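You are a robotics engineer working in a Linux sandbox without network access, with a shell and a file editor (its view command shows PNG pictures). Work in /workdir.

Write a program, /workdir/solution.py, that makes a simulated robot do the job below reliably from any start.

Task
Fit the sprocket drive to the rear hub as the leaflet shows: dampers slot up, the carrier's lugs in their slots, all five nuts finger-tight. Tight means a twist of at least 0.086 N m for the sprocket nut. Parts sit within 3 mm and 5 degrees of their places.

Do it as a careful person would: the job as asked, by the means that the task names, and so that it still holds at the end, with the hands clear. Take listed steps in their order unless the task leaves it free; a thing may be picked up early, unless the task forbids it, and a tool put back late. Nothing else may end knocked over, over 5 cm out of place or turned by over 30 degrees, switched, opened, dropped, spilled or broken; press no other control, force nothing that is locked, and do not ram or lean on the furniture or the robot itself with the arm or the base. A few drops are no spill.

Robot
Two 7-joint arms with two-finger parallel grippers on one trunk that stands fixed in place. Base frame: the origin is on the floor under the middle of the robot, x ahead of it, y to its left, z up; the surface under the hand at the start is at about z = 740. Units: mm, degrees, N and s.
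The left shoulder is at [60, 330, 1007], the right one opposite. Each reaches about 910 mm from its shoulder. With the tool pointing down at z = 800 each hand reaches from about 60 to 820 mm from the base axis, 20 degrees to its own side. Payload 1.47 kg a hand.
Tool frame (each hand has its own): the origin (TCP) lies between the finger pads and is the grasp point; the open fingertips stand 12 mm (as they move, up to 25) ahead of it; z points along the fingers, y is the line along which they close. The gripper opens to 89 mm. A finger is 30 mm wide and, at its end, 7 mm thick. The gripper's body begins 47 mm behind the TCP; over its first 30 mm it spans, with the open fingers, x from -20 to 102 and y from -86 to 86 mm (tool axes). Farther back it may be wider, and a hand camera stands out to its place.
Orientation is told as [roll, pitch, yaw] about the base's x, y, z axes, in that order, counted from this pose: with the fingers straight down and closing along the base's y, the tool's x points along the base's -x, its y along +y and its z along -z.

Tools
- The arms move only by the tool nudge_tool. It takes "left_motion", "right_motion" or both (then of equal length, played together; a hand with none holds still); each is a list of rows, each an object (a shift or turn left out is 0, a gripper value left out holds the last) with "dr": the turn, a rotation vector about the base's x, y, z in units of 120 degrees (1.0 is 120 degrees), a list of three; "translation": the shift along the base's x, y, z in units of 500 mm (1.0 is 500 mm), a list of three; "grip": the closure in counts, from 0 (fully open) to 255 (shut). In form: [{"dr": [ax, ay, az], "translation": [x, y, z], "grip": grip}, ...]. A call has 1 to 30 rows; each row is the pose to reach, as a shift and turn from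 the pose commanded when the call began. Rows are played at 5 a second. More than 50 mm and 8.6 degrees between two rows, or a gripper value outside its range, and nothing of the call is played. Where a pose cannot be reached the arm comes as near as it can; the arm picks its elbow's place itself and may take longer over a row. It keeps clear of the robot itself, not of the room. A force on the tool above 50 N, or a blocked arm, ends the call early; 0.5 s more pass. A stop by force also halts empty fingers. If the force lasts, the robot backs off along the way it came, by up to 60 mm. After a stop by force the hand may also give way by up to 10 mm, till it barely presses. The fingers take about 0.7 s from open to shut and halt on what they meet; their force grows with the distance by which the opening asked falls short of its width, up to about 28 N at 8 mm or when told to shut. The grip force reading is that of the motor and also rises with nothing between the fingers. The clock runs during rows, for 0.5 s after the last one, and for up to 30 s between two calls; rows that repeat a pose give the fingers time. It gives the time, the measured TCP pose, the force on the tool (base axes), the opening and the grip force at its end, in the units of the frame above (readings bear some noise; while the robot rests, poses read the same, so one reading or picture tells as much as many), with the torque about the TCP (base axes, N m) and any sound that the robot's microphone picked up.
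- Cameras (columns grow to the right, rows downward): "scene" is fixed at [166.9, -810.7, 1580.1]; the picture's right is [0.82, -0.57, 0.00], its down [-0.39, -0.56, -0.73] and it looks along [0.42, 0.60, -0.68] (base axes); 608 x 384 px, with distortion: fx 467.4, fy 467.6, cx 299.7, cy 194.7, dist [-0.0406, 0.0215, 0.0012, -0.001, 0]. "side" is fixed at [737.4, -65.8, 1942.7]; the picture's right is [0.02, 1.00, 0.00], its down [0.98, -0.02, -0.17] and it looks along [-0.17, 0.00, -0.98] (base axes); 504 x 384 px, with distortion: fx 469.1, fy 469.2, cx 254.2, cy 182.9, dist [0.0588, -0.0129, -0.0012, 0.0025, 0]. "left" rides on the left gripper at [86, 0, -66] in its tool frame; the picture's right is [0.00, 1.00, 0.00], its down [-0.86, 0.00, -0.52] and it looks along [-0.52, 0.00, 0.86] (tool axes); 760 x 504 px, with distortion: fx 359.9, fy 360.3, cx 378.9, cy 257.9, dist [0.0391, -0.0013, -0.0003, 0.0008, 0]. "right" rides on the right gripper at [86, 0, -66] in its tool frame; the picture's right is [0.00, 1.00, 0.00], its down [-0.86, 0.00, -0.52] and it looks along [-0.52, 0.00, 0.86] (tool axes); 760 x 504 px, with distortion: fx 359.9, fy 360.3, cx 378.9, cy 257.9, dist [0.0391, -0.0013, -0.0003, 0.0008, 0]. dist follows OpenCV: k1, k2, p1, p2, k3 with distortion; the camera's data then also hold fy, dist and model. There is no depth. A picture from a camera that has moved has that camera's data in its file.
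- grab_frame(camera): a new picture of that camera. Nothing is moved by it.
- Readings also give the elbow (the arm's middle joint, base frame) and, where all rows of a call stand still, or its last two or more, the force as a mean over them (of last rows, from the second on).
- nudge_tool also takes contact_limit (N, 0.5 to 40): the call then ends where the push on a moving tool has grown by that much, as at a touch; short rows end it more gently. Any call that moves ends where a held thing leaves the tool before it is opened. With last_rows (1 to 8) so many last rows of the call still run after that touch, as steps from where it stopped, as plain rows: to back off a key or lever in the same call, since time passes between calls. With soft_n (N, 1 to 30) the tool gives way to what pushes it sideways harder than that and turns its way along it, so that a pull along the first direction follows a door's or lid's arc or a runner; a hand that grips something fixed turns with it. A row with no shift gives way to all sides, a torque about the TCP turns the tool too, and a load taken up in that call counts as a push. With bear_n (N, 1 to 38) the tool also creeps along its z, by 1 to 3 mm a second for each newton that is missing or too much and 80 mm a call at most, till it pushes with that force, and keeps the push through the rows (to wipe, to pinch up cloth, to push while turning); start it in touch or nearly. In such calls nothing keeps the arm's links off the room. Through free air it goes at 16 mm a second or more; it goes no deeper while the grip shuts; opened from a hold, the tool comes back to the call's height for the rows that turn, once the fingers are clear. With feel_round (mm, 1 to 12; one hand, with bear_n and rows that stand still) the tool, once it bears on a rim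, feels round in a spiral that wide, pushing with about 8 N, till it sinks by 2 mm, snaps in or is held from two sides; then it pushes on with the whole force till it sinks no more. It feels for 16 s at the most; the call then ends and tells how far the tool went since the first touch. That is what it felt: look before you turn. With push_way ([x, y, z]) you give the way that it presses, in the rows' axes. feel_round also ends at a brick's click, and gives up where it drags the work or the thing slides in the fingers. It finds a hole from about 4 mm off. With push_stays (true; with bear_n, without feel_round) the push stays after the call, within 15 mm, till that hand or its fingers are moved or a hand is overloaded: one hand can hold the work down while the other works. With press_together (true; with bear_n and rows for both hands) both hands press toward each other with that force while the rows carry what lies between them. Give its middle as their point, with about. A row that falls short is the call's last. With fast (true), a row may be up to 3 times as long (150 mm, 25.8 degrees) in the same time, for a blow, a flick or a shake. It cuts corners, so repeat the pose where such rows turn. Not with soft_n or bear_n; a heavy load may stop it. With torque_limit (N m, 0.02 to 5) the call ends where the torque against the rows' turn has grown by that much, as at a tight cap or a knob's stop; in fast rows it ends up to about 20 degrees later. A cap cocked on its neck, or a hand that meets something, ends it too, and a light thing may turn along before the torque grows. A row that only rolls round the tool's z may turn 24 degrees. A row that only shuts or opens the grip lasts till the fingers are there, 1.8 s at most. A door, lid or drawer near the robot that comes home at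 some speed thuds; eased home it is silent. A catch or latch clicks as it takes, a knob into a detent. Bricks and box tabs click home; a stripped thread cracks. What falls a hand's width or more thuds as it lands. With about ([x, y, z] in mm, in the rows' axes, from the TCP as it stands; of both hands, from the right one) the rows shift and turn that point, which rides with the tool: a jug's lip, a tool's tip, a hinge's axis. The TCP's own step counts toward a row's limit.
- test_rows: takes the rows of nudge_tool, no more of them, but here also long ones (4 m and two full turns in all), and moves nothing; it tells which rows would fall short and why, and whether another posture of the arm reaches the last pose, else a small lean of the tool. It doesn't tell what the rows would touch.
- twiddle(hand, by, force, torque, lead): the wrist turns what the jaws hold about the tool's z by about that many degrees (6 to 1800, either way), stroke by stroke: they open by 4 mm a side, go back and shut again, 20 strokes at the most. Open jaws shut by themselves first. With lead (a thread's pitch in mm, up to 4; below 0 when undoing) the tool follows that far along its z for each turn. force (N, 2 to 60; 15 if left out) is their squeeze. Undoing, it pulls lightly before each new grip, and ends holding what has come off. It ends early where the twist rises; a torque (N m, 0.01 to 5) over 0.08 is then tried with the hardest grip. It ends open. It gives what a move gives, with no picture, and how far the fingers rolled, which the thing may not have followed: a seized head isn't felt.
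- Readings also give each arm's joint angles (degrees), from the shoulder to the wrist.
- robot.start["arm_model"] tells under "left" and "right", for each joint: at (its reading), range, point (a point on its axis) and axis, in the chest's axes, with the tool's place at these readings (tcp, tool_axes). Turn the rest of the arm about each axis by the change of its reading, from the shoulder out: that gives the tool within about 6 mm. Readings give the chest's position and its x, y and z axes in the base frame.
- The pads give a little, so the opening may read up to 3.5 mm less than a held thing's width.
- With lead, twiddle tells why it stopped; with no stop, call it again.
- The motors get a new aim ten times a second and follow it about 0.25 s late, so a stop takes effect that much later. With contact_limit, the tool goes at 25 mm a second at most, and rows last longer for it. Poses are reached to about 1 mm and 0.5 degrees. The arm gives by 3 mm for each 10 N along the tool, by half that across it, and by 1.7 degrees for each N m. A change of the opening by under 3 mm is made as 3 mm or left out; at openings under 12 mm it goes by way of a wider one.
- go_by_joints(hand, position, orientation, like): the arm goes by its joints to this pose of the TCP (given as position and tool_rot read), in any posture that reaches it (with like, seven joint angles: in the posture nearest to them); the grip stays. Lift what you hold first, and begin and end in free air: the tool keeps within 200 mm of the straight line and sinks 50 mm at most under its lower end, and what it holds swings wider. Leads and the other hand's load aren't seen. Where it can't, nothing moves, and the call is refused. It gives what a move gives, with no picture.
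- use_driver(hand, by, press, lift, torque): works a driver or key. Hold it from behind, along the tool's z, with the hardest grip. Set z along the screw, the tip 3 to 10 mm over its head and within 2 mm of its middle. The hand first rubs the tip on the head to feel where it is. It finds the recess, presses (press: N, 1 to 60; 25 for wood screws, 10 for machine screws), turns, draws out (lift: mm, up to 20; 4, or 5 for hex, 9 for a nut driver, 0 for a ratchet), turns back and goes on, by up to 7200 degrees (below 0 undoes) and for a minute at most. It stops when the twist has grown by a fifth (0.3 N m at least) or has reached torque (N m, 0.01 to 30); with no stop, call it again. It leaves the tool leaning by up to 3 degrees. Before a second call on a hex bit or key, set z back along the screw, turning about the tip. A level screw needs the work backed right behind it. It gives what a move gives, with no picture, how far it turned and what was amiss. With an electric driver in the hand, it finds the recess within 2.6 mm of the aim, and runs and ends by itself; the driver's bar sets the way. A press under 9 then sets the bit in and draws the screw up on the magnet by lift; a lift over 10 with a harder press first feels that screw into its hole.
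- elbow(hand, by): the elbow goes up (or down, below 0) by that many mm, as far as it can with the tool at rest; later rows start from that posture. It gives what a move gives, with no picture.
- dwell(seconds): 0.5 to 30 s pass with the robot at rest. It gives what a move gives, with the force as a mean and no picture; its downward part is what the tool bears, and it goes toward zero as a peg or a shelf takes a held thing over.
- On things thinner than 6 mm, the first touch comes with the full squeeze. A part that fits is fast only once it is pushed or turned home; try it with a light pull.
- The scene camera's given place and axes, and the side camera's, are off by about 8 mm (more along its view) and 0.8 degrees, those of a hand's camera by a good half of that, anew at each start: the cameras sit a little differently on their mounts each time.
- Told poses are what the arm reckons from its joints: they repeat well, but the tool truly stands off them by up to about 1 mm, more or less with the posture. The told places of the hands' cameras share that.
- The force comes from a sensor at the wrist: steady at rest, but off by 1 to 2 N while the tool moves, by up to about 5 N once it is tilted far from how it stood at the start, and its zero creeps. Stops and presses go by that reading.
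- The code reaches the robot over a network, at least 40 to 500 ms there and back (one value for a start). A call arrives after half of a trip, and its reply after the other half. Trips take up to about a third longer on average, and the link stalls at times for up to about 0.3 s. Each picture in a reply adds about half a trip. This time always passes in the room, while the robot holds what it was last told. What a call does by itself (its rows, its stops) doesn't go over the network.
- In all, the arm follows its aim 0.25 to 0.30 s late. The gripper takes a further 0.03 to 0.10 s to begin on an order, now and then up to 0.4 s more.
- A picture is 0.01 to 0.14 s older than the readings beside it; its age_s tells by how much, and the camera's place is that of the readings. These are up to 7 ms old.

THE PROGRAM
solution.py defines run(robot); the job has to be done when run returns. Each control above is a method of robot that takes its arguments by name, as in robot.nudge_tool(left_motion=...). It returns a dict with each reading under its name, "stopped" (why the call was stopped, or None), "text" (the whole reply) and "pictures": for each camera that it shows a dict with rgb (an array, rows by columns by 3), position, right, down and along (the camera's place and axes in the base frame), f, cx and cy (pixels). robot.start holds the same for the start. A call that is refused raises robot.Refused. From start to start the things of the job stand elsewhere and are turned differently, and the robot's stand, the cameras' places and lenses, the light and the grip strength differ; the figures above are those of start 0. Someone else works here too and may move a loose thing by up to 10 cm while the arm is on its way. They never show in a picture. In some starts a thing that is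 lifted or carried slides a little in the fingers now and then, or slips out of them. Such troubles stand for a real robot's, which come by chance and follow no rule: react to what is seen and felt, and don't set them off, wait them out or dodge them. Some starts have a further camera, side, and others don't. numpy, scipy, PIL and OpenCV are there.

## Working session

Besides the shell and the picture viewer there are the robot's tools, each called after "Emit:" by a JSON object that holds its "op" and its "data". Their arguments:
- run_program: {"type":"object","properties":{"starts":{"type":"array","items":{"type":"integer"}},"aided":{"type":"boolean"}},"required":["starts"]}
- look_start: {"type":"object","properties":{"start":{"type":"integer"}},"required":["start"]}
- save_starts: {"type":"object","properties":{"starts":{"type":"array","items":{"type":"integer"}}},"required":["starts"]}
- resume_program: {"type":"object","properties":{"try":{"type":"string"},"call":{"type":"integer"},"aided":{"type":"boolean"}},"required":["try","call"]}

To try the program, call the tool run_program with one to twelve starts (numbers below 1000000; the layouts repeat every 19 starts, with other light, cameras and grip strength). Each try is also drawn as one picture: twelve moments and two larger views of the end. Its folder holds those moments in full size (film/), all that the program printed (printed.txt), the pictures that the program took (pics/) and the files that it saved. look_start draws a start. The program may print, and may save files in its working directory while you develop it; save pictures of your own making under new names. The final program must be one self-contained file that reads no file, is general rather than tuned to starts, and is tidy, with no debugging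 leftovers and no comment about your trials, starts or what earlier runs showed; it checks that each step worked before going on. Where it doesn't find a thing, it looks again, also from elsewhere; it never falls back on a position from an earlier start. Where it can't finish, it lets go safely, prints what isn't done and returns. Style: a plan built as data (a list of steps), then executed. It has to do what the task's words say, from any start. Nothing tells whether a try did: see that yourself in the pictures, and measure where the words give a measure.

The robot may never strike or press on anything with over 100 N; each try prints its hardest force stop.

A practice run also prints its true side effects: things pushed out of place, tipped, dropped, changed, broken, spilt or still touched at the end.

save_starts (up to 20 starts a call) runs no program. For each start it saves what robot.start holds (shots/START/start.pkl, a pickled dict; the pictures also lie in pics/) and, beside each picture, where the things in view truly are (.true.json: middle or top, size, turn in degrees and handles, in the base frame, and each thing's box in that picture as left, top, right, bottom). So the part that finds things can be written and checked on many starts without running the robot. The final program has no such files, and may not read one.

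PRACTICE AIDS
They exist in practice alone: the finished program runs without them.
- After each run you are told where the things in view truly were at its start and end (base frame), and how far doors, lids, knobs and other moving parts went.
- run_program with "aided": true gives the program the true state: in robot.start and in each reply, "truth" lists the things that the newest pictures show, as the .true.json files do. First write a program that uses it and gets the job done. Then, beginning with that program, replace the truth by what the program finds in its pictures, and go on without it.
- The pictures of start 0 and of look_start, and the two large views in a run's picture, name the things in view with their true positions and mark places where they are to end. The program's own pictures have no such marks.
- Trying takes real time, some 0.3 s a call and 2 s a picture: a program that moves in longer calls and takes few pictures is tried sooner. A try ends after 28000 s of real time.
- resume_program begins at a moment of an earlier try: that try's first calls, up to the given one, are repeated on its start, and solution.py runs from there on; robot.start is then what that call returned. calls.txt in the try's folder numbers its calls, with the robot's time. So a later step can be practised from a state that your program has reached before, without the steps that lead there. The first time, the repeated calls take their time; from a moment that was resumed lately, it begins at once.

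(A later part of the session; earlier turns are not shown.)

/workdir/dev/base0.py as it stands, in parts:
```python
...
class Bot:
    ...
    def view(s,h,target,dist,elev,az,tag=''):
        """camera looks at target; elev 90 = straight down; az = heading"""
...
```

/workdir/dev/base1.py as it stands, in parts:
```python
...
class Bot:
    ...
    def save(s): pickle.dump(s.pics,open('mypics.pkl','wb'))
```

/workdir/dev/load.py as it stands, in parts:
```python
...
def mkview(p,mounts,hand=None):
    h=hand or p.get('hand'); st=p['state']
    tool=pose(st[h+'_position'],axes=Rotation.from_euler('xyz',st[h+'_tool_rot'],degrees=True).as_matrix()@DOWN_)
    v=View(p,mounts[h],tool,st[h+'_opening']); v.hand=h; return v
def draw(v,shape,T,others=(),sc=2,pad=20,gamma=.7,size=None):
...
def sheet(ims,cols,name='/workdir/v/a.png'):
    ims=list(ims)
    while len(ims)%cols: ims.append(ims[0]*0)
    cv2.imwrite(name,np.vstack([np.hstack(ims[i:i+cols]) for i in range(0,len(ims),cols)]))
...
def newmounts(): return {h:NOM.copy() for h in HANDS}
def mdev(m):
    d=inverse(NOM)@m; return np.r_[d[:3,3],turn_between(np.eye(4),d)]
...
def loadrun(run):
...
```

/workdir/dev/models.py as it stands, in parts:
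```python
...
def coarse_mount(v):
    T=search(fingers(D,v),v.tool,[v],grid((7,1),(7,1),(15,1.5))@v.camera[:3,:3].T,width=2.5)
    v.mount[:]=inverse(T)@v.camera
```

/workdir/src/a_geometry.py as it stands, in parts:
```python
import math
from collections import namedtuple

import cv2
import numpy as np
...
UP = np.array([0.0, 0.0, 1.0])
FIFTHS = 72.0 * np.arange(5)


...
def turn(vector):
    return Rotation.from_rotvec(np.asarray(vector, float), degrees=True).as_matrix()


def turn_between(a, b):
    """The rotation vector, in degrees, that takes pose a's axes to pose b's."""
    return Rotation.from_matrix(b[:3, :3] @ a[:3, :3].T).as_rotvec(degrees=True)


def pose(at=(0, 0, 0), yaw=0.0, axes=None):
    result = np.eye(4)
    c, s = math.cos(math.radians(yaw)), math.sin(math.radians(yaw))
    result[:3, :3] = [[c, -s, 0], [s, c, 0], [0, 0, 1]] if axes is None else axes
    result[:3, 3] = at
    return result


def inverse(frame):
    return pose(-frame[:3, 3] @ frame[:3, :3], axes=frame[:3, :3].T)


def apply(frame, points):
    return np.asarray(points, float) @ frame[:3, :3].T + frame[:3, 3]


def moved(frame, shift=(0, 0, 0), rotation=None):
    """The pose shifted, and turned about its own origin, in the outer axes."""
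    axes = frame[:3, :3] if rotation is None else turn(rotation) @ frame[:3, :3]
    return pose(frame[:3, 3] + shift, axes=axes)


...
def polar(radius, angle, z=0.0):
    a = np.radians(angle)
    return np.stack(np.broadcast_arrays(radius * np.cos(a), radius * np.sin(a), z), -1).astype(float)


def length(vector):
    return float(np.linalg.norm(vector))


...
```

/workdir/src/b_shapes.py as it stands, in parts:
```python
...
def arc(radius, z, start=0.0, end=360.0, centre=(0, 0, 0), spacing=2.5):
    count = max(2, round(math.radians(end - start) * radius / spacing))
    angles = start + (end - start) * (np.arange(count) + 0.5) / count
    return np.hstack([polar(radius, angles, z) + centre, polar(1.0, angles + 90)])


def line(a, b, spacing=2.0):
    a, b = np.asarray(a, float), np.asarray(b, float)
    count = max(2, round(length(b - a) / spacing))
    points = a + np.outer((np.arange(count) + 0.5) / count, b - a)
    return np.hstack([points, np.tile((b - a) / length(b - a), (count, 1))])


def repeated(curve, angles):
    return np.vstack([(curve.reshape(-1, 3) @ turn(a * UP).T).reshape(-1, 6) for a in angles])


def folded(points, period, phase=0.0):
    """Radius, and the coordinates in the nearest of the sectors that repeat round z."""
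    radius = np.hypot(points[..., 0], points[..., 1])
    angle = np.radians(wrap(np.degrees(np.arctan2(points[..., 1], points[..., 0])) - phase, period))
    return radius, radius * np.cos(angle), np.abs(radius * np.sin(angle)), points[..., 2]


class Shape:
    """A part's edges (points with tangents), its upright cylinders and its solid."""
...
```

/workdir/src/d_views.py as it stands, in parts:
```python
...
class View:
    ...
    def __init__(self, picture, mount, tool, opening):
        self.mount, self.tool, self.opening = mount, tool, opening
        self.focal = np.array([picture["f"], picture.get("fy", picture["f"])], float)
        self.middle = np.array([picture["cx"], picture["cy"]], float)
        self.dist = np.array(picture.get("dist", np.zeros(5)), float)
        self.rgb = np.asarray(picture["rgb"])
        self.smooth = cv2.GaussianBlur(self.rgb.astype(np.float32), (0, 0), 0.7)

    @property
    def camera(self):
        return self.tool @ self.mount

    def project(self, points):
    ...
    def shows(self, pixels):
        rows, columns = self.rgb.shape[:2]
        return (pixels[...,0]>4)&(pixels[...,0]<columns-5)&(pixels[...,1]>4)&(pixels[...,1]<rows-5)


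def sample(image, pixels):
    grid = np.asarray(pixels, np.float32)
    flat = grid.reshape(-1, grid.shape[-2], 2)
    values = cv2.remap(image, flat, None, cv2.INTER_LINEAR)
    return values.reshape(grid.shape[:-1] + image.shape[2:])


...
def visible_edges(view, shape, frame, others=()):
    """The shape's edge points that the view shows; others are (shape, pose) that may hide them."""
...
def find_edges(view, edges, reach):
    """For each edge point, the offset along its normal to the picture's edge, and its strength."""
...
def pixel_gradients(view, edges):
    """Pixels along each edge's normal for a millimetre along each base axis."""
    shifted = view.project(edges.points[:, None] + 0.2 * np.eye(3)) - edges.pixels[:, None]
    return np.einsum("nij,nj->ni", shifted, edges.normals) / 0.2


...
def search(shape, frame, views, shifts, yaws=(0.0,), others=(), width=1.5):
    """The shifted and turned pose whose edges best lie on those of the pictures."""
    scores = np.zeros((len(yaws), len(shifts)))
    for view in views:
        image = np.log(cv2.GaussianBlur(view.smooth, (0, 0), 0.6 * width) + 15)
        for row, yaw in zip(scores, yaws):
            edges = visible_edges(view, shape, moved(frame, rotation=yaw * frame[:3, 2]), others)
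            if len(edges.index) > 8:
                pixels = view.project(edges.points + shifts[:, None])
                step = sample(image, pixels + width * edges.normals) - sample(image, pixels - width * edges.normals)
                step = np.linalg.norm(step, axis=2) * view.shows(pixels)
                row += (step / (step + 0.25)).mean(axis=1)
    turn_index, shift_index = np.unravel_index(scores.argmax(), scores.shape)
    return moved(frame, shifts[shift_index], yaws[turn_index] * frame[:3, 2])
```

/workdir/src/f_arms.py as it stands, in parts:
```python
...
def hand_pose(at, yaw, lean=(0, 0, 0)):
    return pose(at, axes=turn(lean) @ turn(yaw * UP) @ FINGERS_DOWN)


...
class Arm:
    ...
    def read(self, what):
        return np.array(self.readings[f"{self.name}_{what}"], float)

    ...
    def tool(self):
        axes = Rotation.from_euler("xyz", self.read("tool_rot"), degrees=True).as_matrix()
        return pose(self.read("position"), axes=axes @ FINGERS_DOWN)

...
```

View /workdir/v/a.png

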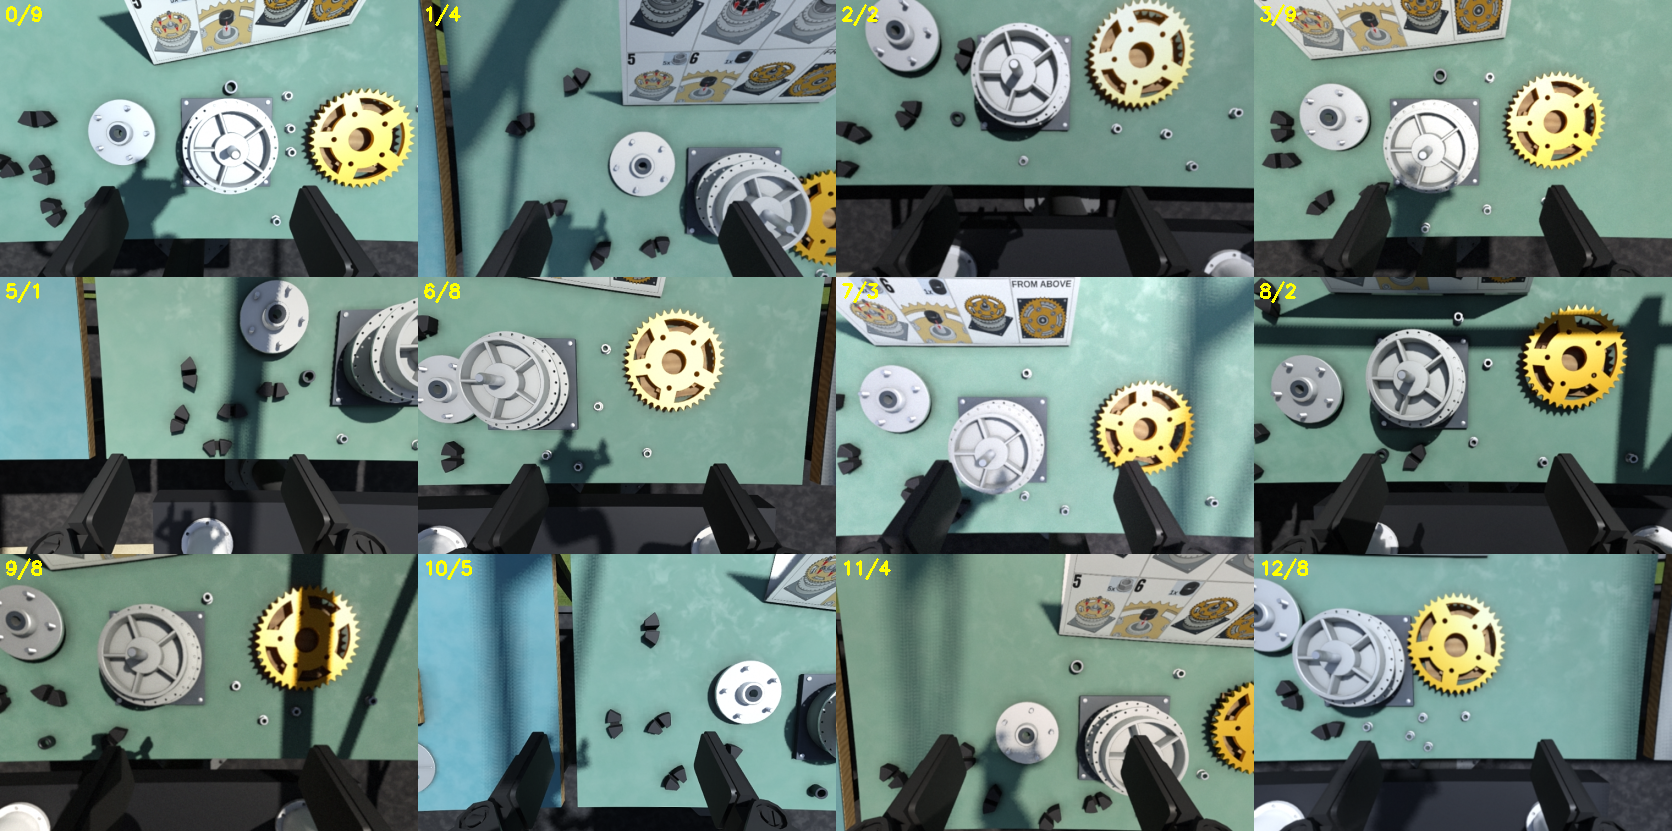

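```bash
cd /workdir/dev; cat > t6.py <<'EOF'
from models import *
rng=np.random.default_rng(0)
can=np.full((800,1500,3),255,np.uint8); data=[]
for s in (0,1,2,3,5,6,7,8,9,10,11,12):
    P=loadrun(f'013_start{s}')[:12]; M=newmounts(); V=[mkview(p,M) for p in P]
    for i in (4,10): coarse_mount(V[i])
    th={(t['name'],tuple(t['centre'])):t for p in P for t in p['truth']}.values()
    for v,p in zip(V,P):
        for t in p['truth']:
            T=pose([*t['centre'][:2],740],t['yaw'])
            if length(v.camera[:2,3]-T[:2,3])>260: continue
            if 'damper' in t['name']: pts=[(1,np.c_[rng.uniform(-8,8,20),rng.uniform(10,18,20)*rng.choice([-1,1],20),np.full(20,22)]),(0,polar(rng.uniform(50,55,20),rng.uniform(0,360,20)))]
            elif 'carrier' in t['name']: pts=[(2,polar(rng.uniform(30,66,60),rng.uniform(0,360,60),23))]
            elif 'nut' in t['name']: pts=[(3,polar(rng.uniform(0,8,20),rng.uniform(0,360,20),8)),(0,polar(rng.uniform(22,26,20),rng.uniform(0,360,20)))]
            else: continue
            for c,q in pts:
                q=apply(T,q); uv=v.project(q); ok=v.shows(uv)&(uv[:,1]<320)&(q[:,0]>240)
                if ok.any(): data+= [(s,c,*x) for x in sample(v.smooth,uv[ok])]
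d=np.array(data); np.save('/tmp/col.npy',d); rng.shuffle(d)
for s,c,R,G,B in d:
    col=[(0,160,0),(0,0,0),(0,0,255),(255,0,0)][int(c)]
    cv2.circle(can,(int(200+800*np.log((G+10)/(R+10))),int(400-1200*np.log((G+10)/(B+10)))),1,col,-1)
    cv2.circle(can,(int(800+200*np.log((G+10)/10)),int(600-1500*(np.log(G+10)-.55*np.log(R+10)-.45*np.log(B+10)))),1,col,-1)
can[400,:750]=128;can[:,200]=128;can[600,800:]=128;can[450,800::3]=128;can[300,800::3]=128
cv2.imwrite('../v/a.png',can)
EOF
python3 t6.py
```

```text
(no output)
```

View /workdir/v/a.png

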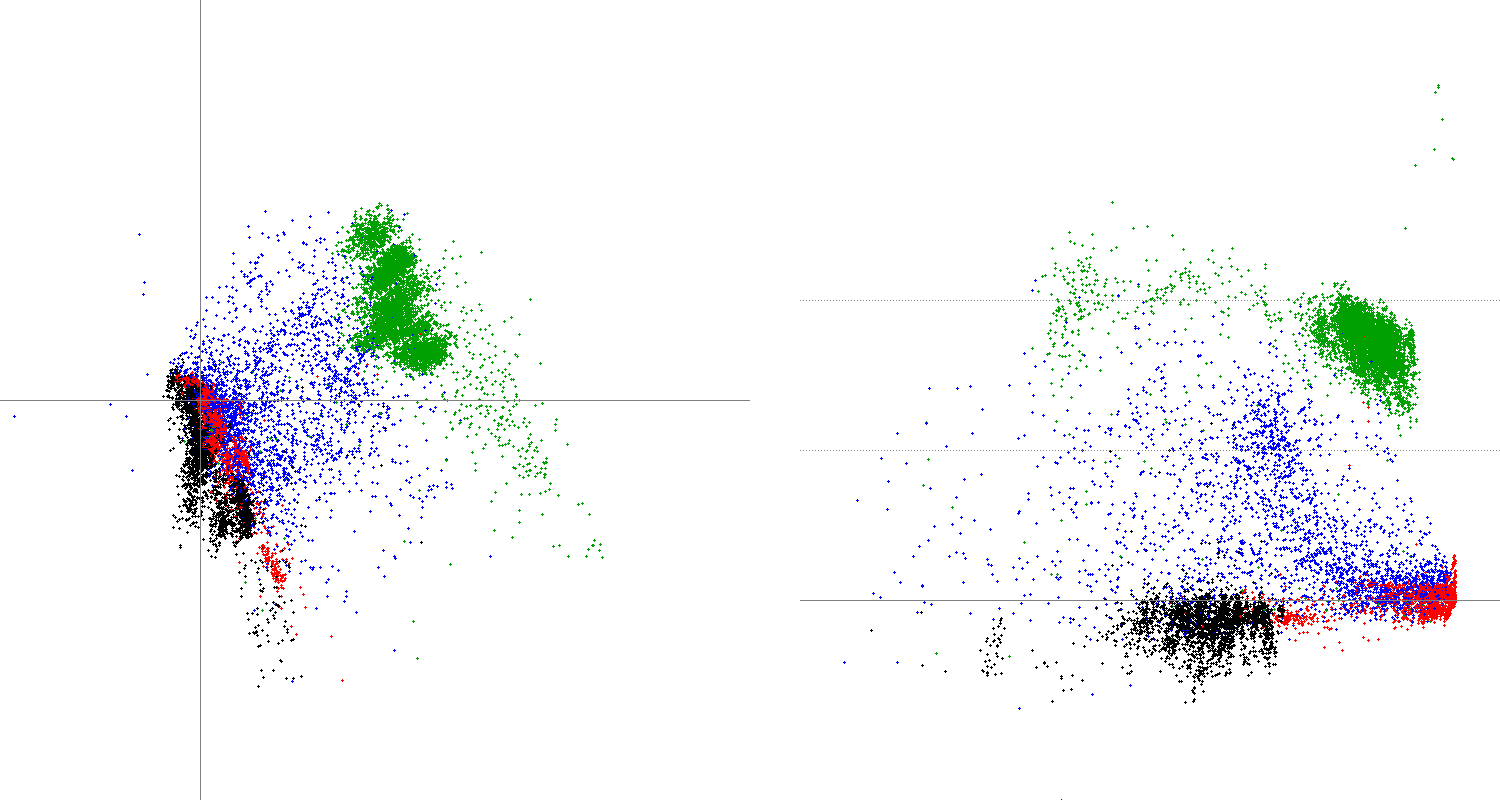

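```bash
cd /workdir
cat > src/c_parts.py <<'EOF'
def mirrored(*curves):
    return [np.vstack([curve, curve * [1, -1, 1, 1, -1, 1]]) for curve in curves]


def tip_length(opening):
    """How far the fingertips stand ahead of the TCP; they swing on 55 mm links."""
    return math.sqrt(55.0 ** 2 - (opening / 2 - 9.5) ** 2) - 30.4


def finger_shape(opening, margin=-1.0):
    """Both fingers in the tool's frame, their solid grown by the margin."""
    y, z = opening / 2, tip_length(opening) - 1.5

    def solid(p):
        out, back = np.abs(p[..., 1]) - y, z - p[..., 2]
        thickness = np.where(back > 12.7 - margin, 13 + np.maximum(0, back - 30), 7.6)
        return (np.abs(p[..., 0]) < 15 + margin) & (out > -margin) & (back > -margin) & (out < thickness + margin)

    return Shape(mirrored(line([15.3, y + 1, z], [15.3, y + 6.6, z], 1),
                          line([15.3, y + 7.6, z - 1], [15.3, y + 7.6, z - 10.7]),
                          line([15.3, y + 8.6, z - 12.7], [15.3, y + 11.9, z - 12.7], 1),
                          line([15.3, y + 12.9, z - 13.7], [15.3, y + 12.9, z - 30]),
                          line([12, y, z], [-12, y, z]),
                          line([-14, y, z - 2], [-14, y, z - 25])), [], solid)


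def hub_shape():
    """The origin lies on the axle, level with the rim; x runs along a rib."""
    def solid(p):
        r, _, y, z = folded(p, 72)
        walls = (r < 29) | ((r > 66.3) & (r < 71.7)) | ((y < 2.3) & (r < 70))
        return z < np.select([r < 8.1, walls, r < 70, r < 87], [45.7, -1.8, -24, -27.3], -np.inf)

    ribs = repeated(mirrored(line([32, 2.3, -1.2], [64, 2.3, -1.2]))[0], FIFTHS)
    return Shape([arc(71.7, 0), arc(66.1, 0), arc(29, -0.3), ribs, arc(87.9, -26.1), arc(5.5, 48.1, spacing=1.5)],
                 [(ORIGIN, 8.3, 5, 40)], solid)


def damper_shape():
    """The origin lies under the slot's middle; x runs along the slot, to the round side."""
    axle = np.array([-POCKET_RADIUS, 0, 0])

    def solid(p):
        x, y, z = p[..., 0] + POCKET_RADIUS, np.abs(p[..., 1]), p[..., 2]
        wedges = (x > 30.8) & (y > 6.2) & (np.hypot(x, y) < 62.6) & (y < 0.735 * x - 5.2) & (z < 20.1)
        return (z > 0.3) & (wedges | ((np.abs(x - 48) < 9.7) & (y < 7) & (z < 3.7)))

    curves = []
    for z, grown in ((0, 0.3), (20.4, 0)):
        corners = axle + [polar(62.9 + grown, 5.4, z), [30.5 - grown, 5.9, z],
                          [30.5 - grown, 17.6 + grown / 2, z], polar(62.9 + grown, 32.8 + grown, z)]
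        curves += [line(a, b) for a, b in zip(corners, corners[1:])] + [arc(62.9 + grown, z, 5.4, 32.8, axle, 2)]
    return Shape(mirrored(*curves, *[line(corner - 2 * UP, corner - 19 * UP) for corner in corners]), [], solid)


def carrier_shape():
    """The origin lies on the axis, level with the lugs' ends; x points to a lug, between two studs."""
    def solid(p):
        r, x, y, z = folded(p, 72, 36)
        return z < np.select([r < 8.8, r < 24.7, np.hypot(x - STUD_RADIUS, y) < 4.6, r < 70.5],
                             [0, 40.8 - np.maximum(0, r - 22), 39.3, 22.9], -np.inf)

    studs = polar(STUD_RADIUS, FIFTHS + 36)
    return Shape([arc(70.8, 23.3), arc(17.9, 41.2, spacing=1.5), arc(8.8, 41.2, spacing=1.5),
                  np.vstack([arc(3.9, 40.7, centre=stud, spacing=1.5) for stud in studs])],
                 [(stud, 4.9, 25.3, 38.7) for stud in studs] + [(ORIGIN, 24.9, 25.3, 37)], solid)


def sprocket_shape():
    """The origin lies in the middle of the underside; x points through a window."""
    def solid(p):
        r, _, y, z = folded(p, 72, 36)
        return (z > 0) & (z < 6.6) & (r > 25.7) & (r < 99) & ~((r > 61.6) & (r < 85.9) & (y > 16.5))

    fifth = np.vstack([arc(61.9, 7, 15.7, 56.3), arc(85.6, 7, 11.3, 60.7),
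                       *mirrored(line(polar(61.9, 15.7, 7), polar(85.6, 11.3, 7))),
                       arc(5.2, 7, centre=(STUD_RADIUS, 0, 0), spacing=1.5)])
    tooth = mirrored(line(polar(97, 2.9, 7), polar(103, 1.0, 7), 4))[0]
    return Shape([arc(25.4, 7), repeated(fifth, FIFTHS + 36), repeated(tooth, np.arange(4.5, 360, 9))], [], solid)


def nut_shape():
    """The origin lies in the middle of the flange's underside; x points to a corner."""
    def solid(p):
        r, x, _, z = folded(p, 60, 30)
        return (r > 5.7) & (z > 0.2) & (((x < 8.2) & (z < 9.9)) | ((r < 10.6) & (z < 0.9)))

    corners = repeated(line([9.8, 0, 3], [9.8, 0, 9.5], 0.8), np.arange(0, 360, 60))
    flats = repeated(line(polar(9.9, 0, 10.2), polar(9.9, 60, 10.2), 1.5), np.arange(0, 360, 60))
    return Shape([arc(10.9, 0.5, spacing=1), arc(5.4, 10.6, spacing=1), flats, corners], [], solid)


def collar_shape():
    def solid(p):
        r, z = np.hypot(p[..., 0], p[..., 1]), p[..., 2]
        return (r > 9.1) & (r < 13.7) & (z > 0.3) & (z < 15.7)

    return Shape([arc(14, 0, spacing=1.5), arc(14, 16, spacing=1.5), arc(8.8, 16, spacing=1.5)],
                 [(ORIGIN, 14, 1, 15)], solid)


@dataclass(eq=False)
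class Kind:
    name: str
    shape: Shape
    radius: float
    period: float       # the turn after which it looks the same
    face: float         # the height of its widest face
    dark: bool = False
    rest: float = 0.0   # how far over the table it lies


HUB = Kind("hub", hub_shape(), radius=94, period=72, face=-28, rest=115)
DAMPER = Kind("damper", damper_shape(), radius=35, period=360, face=18, dark=True)
CARRIER = Kind("carrier", carrier_shape(), radius=71, period=72, face=22)
SPROCKET = Kind("sprocket", sprocket_shape(), radius=104, period=72, face=6, rest=18)
NUT = Kind("nut", nut_shape(), radius=11, period=60, face=7)
COLLAR = Kind("collar", collar_shape(), radius=14, period=30, face=13, dark=True)


EOF
python3 - <<'EOF'
import re
p='/workdir/src/a_geometry.py'; s=open(p).read()
s=s.replace("from collections import namedtuple\n","from collections import namedtuple\nfrom dataclasses import dataclass\n")
s=s.replace("FIFTHS = 72.0 * np.arange(5)\n","ORIGIN = np.zeros(3)\nFIFTHS = 72.0 * np.arange(5)\nPOCKET_RADIUS = 47.5\nSTUD_RADIUS = 55.0\n")
open(p,'w').write(s)
p='/workdir/src/f_arms.py'; s=open(p).read()
s=re.sub(r'def tip_length.*?- 30.4\n\n\n','',s,flags=re.S); open(p,'w').write(s)
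p='/workdir/src/d_views.py'; s=open(p).read()
s=s.replace('''        self.rgb = np.asarray(picture["rgb"])
        self.smooth = cv2.GaussianBlur(self.rgb.astype(np.float32), (0, 0), 0.7)
''','''        self.smooth = cv2.GaussianBlur(np.asarray(picture["rgb"], np.float32), (0, 0), 0.7)
        self.fingers = (finger_shape(opening, margin=2.0), tool)
''').replace('''        rows, columns = self.rgb.shape[:2]
        return (pixels[...,0]>4)&(pixels[...,0]<columns-5)&(pixels[...,1]>4)&(pixels[...,1]<rows-5)
''','''        return ((pixels > 4) & (pixels < np.array(self.smooth.shape[1::-1]) - 5)).all(axis=-1)
''')
s+='''def edge_equations(view, shape, frame, others, reach):
    """Rows for the part's six freedoms, the camera's six, the edge's offset and its strength."""
    edges = visible_edges(view, shape, frame, others)
    if len(edges.index) < 3:
        return np.zeros((0, 14))
    slopes, camera = pixel_gradients(view, edges), view.camera
    return np.column_stack([slopes, np.radians(np.cross(edges.points - frame[:3, 3], slopes)),
                            -slopes @ camera[:3, :3],
                            -np.radians(np.cross(edges.points - camera[:3, 3], slopes)) @ camera[:3, :3],
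                            *find_edges(view, edges, reach)])


def solve_edges(matrix, offsets, strength, spread, expected, reach):
    """Least squares that discounts stray edges; also gives the share of edges that then fit."""
    prior = 1 / (np.asarray(spread, float) + 1e-4) ** 2
    change = np.zeros(len(prior))
    for _ in range(8):
        weights = strength / (1 + ((offsets - matrix @ change) / max(0.7, reach / 3)) ** 2) ** 2
        change = np.linalg.solve(matrix.T @ (matrix * weights[:, None]) + np.diag(prior),
                                 matrix.T @ (weights * offsets) + prior * expected)
    return change, float(np.sum(strength * (np.abs(offsets - matrix @ change) < 1.2)) / max(len(offsets), 30))


def refine(shape, frame, views, spread, others=(), reaches=(5, 4, 3, 2.5, 2.5)):
    """The pose that lays the shape's edges on the pictures' and its fit; spread says how free it is."""
    guess = frame
    for reach in reaches:
        rows = np.vstack([edge_equations(view, shape, frame, [view.fingers, *others], reach) for view in views])
        change, fit = solve_edges(rows[:, :6], rows[:, 12], rows[:, 13], spread, offset(frame, guess), reach)
        frame = moved(frame, change[:3], change[3:])
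    return frame, fit


'''
s=s.replace("edges = visible_edges(view, shape, moved(frame, rotation=yaw * frame[:3, 2]), others)","edges = visible_edges(view, shape, moved(frame, rotation=yaw * frame[:3, 2]), others)")
open(p,'w').write(s)
p='/workdir/src/a_geometry.py'; s=open(p).read()
s=s.replace('''def pose(at''','''def offset(a, b):
    """The shift and the turn from pose a to pose b."""
    return np.r_[b[:3, 3] - a[:3, 3], turn_between(a, b)]


def pose(at''',1); open(p,'w').write(s)
p='/workdir/dev/load.py'; s=open(p).read()
s=s.replace("v.hand=h; return v","v.hand=h; v.rgb=p['rgb']; return v"); open(p,'w').write(s)
EOF
cd dev; cat > t7.py <<'EOF'
from load import *
print(mdev(pose([86.5, 0, -65.5], axes=turn([0, -31.1, 0]) @ turn([0, 0, 90]))))
D,M,M0,Ts=pickle.load(open('m4.pkl','rb'))
P=loadrun('012'); V=[mkview(p,M) for p in P]
g=[(0,pose([332,-348.6,740],78)),(7,pose([464,-373.6,740],-154)),(1,V[1].tool@inverse(hand_pose([0,0,27.3],0))),(8,V[8].tool@inverse(hand_pose([0,0,27.1],0))),(3,pose([417.7,-44.3,877.5],126)),(5,pose([417.7,-44.3,870],118)),(6,pose([417.7,-44.3,870],118))]
ims=[]
for i,T in g:
    T2,f=refine(NUT.shape,T,[V[i]],[2,2,0,0,0,10]); T3,f3=refine(NUT.shape,T2,[V[i]],[2,2,2,5,5,10]); print(offset(T,T2).round(2),round(f,2),offset(T,T3).round(2),round(f3,2)); ims.append(draw(V[i],NUT.shape,T2,[V[i].fingers],size=380,pad=8))
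P=loadrun('011'); v=mkview(P[9],M); T=pose([278,23,740]); T2,f=refine(COLLAR.shape,T,[v],[2,2,0,0,0,0]); print(offset(T,T2),f); ims.append(draw(v,COLLAR.shape,T2,size=380,pad=8))
sheet(ims,4)
EOF
python3 t7.py
```

```text
[ 0.          0.          0.         -0.00223012 -0.         -0.        ]
[ 0.13  0.05  0.   -0.    0.   -0.08] 0.84 [ 0.11  0.04  0.24 -0.5   1.37 -0.14] 0.84
[ 0.45 -0.6   0.   -0.    0.    0.23] 0.83 [ 0.34 -0.67  0.08 -0.67  1.27  0.28] 0.85
[ 0.09 -0.43 -0.    0.    0.    1.6 ] 0.74 [-0.21 -0.43 -0.22  1.72  1.2   1.07] 0.76
[-0.07 -0.33 -0.   -0.    0.    1.59] 0.84 [-0.39 -1.22 -0.73 -1.79  0.1   1.63] 0.78
[-0.09 -0.29  0.    0.    0.   -0.96] 0.88 [-0.2  -0.47  0.51  1.45 -0.05 -0.78] 0.89
[-0.1 -0.1 -0.   0.   0.   0.3] 0.76 [-0.43 -0.26 -0.27 -0.21  1.11  0.3 ] 0.76
[ 0.06  0.36 -0.   -0.    0.    0.23] 0.86 [-0.29  0.07 -0.43 -0.93  0.93  0.41] 0.88
[ 0.34679269  0.37365268 -0.         -0.          0.00000001 -0.        ] 0.6003945746438967
```

View /workdir/v/a.png

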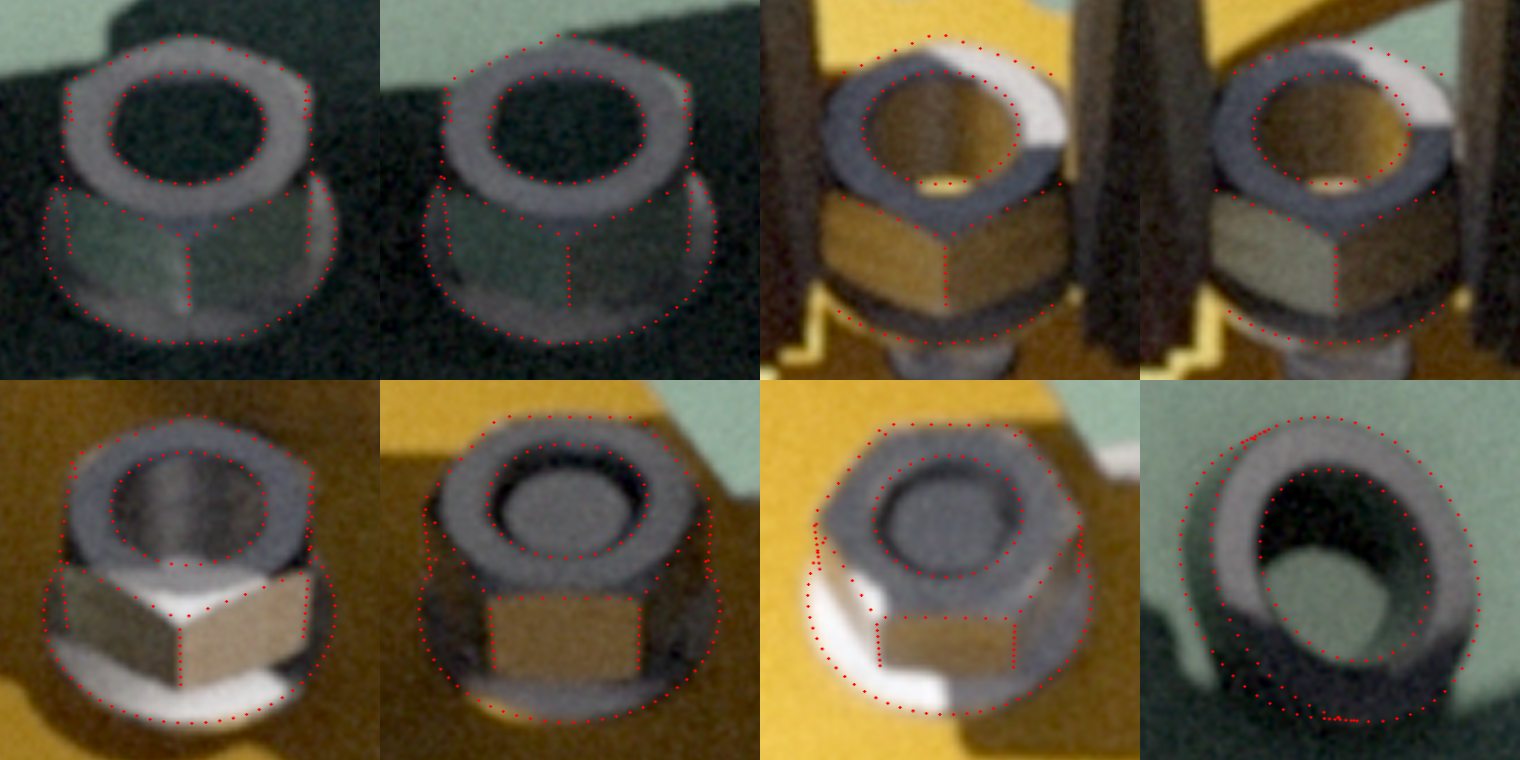

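```bash
cd /workdir && ls -la . src dev && cat mk.sh lg.sh
```

```text
.:
total 80
drwxr-xr-x 10 agent agent  4096 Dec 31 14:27 .
drwxr-xr-x 22 root  root   4096 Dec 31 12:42 ..
drwxr-xr-x  2 agent agent  4096 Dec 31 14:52 __pycache__
drwxr-xr-x  2 agent agent  4096 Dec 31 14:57 dev
-rwxr-xr-x  1 agent agent   318 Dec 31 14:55 lg.sh
-rwxr-xr-x  1 agent agent   178 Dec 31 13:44 mk.sh
drwxr-xr-x  2 agent agent  4096 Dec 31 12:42 pics
drwxr-xr-x 25 agent agent  4096 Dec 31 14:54 runs
drwxr-xr-x 22 agent agent  4096 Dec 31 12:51 shots
-rw-r--r--  1 agent agent 17301 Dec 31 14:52 solution.py
drwxr-xr-x  2 agent agent  4096 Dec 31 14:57 src
drwxr-xr-x  3 agent agent  4096 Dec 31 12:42 start0
-rw-r--r--  1 agent agent   696 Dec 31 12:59 summ.py
drwxr-xr-x  2 agent agent  4096 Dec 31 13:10 v

dev:
total 120
drwxr-xr-x  2 agent agent 4096 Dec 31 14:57 .
drwxr-xr-x 10 agent agent 4096 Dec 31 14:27 ..
-rw-r--r--  1 agent agent 2287 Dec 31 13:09 base0.py
-rw-r--r--  1 agent agent 2578 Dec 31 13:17 base1.py
-rw-r--r--  1 agent agent 1375 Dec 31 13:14 cam0.py
-rw-r--r--  1 agent agent  784 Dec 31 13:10 crop.py
-rw-r--r--  1 agent agent 1573 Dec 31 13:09 e1.py
-rw-r--r--  1 agent agent 2540 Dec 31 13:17 e2.py
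-rw-r--r--  1 agent agent 2684 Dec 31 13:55 e3.py
-rw-r--r--  1 agent agent 2196 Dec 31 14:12 e4.py
-rw-r--r--  1 agent agent 1650 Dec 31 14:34 e5.py
-rw-r--r--  1 agent agent 1238 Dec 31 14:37 e6.py
-rw-r--r--  1 agent agent  424 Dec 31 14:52 e7.py
-rw-r--r--  1 agent agent  818 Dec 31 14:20 ex.py
-rw-r--r--  1 agent agent 8364 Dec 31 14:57 load.py
-rw-r--r--  1 agent agent 1760 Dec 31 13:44 logwrap.py
-rw-r--r--  1 agent agent 3610 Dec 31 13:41 m4.pkl
-rw-r--r--  1 agent agent 4570 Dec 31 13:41 models.py
-rw-r--r--  1 agent agent  389 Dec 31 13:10 mont.py
-rw-r--r--  1 agent agent  463 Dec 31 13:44 pics.py
-rw-r--r--  1 agent agent  823 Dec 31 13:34 t1.py
-rw-r--r--  1 agent agent  962 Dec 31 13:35 t2.py
-rw-r--r--  1 agent agent 1125 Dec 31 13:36 t3.py
-rw-r--r--  1 agent agent 1656 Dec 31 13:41 t4.py
-rw-r--r--  1 agent agent  550 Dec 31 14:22 t5.py
-rw-r--r--  1 agent agent 1660 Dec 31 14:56 t6.py
-rw-r--r--  1 agent agent  902 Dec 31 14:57 t7.py

src:
total 40
drwxr-xr-x  2 agent agent 4096 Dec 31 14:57 .
drwxr-xr-x 10 agent agent 4096 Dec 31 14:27 ..
-rw-r--r--  1 agent agent 2223 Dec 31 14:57 a_geometry.py
-rw-r--r--  1 agent agent 2276 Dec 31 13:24 b_shapes.py
-rw-r--r--  1 agent agent 5657 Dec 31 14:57 c_parts.py
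-rw-r--r--  1 agent agent 7380 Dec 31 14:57 d_views.py
-rw-r--r--  1 agent agent 4298 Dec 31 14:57 f_arms.py
#!/bin/sh
# mk.sh [extra files]: builds solution.py with the logging wrapper
cd /workdir; cat src/*.py "$@" dev/logwrap.py > solution.py; python3 -m py_compile solution.py; date
#!/bin/sh
# lg.sh NNN [start]
d=$(ls -d /workdir/runs/$1_start${2:-*} | head -1)
grep -v ' pic ' $d/printed.txt | sed -E "s/nudge//; s/stops so far: [0-9]+, the hardest at [0-9]+ N//; s/ t [0-9.]+//; s/ j -?[0-9]+//; s/, /,/g; s/'contact_limit': /cl/; s/stopped in row ([0-9]+) \((left|right) hand\):/@\1/; s/  */ /g"
```

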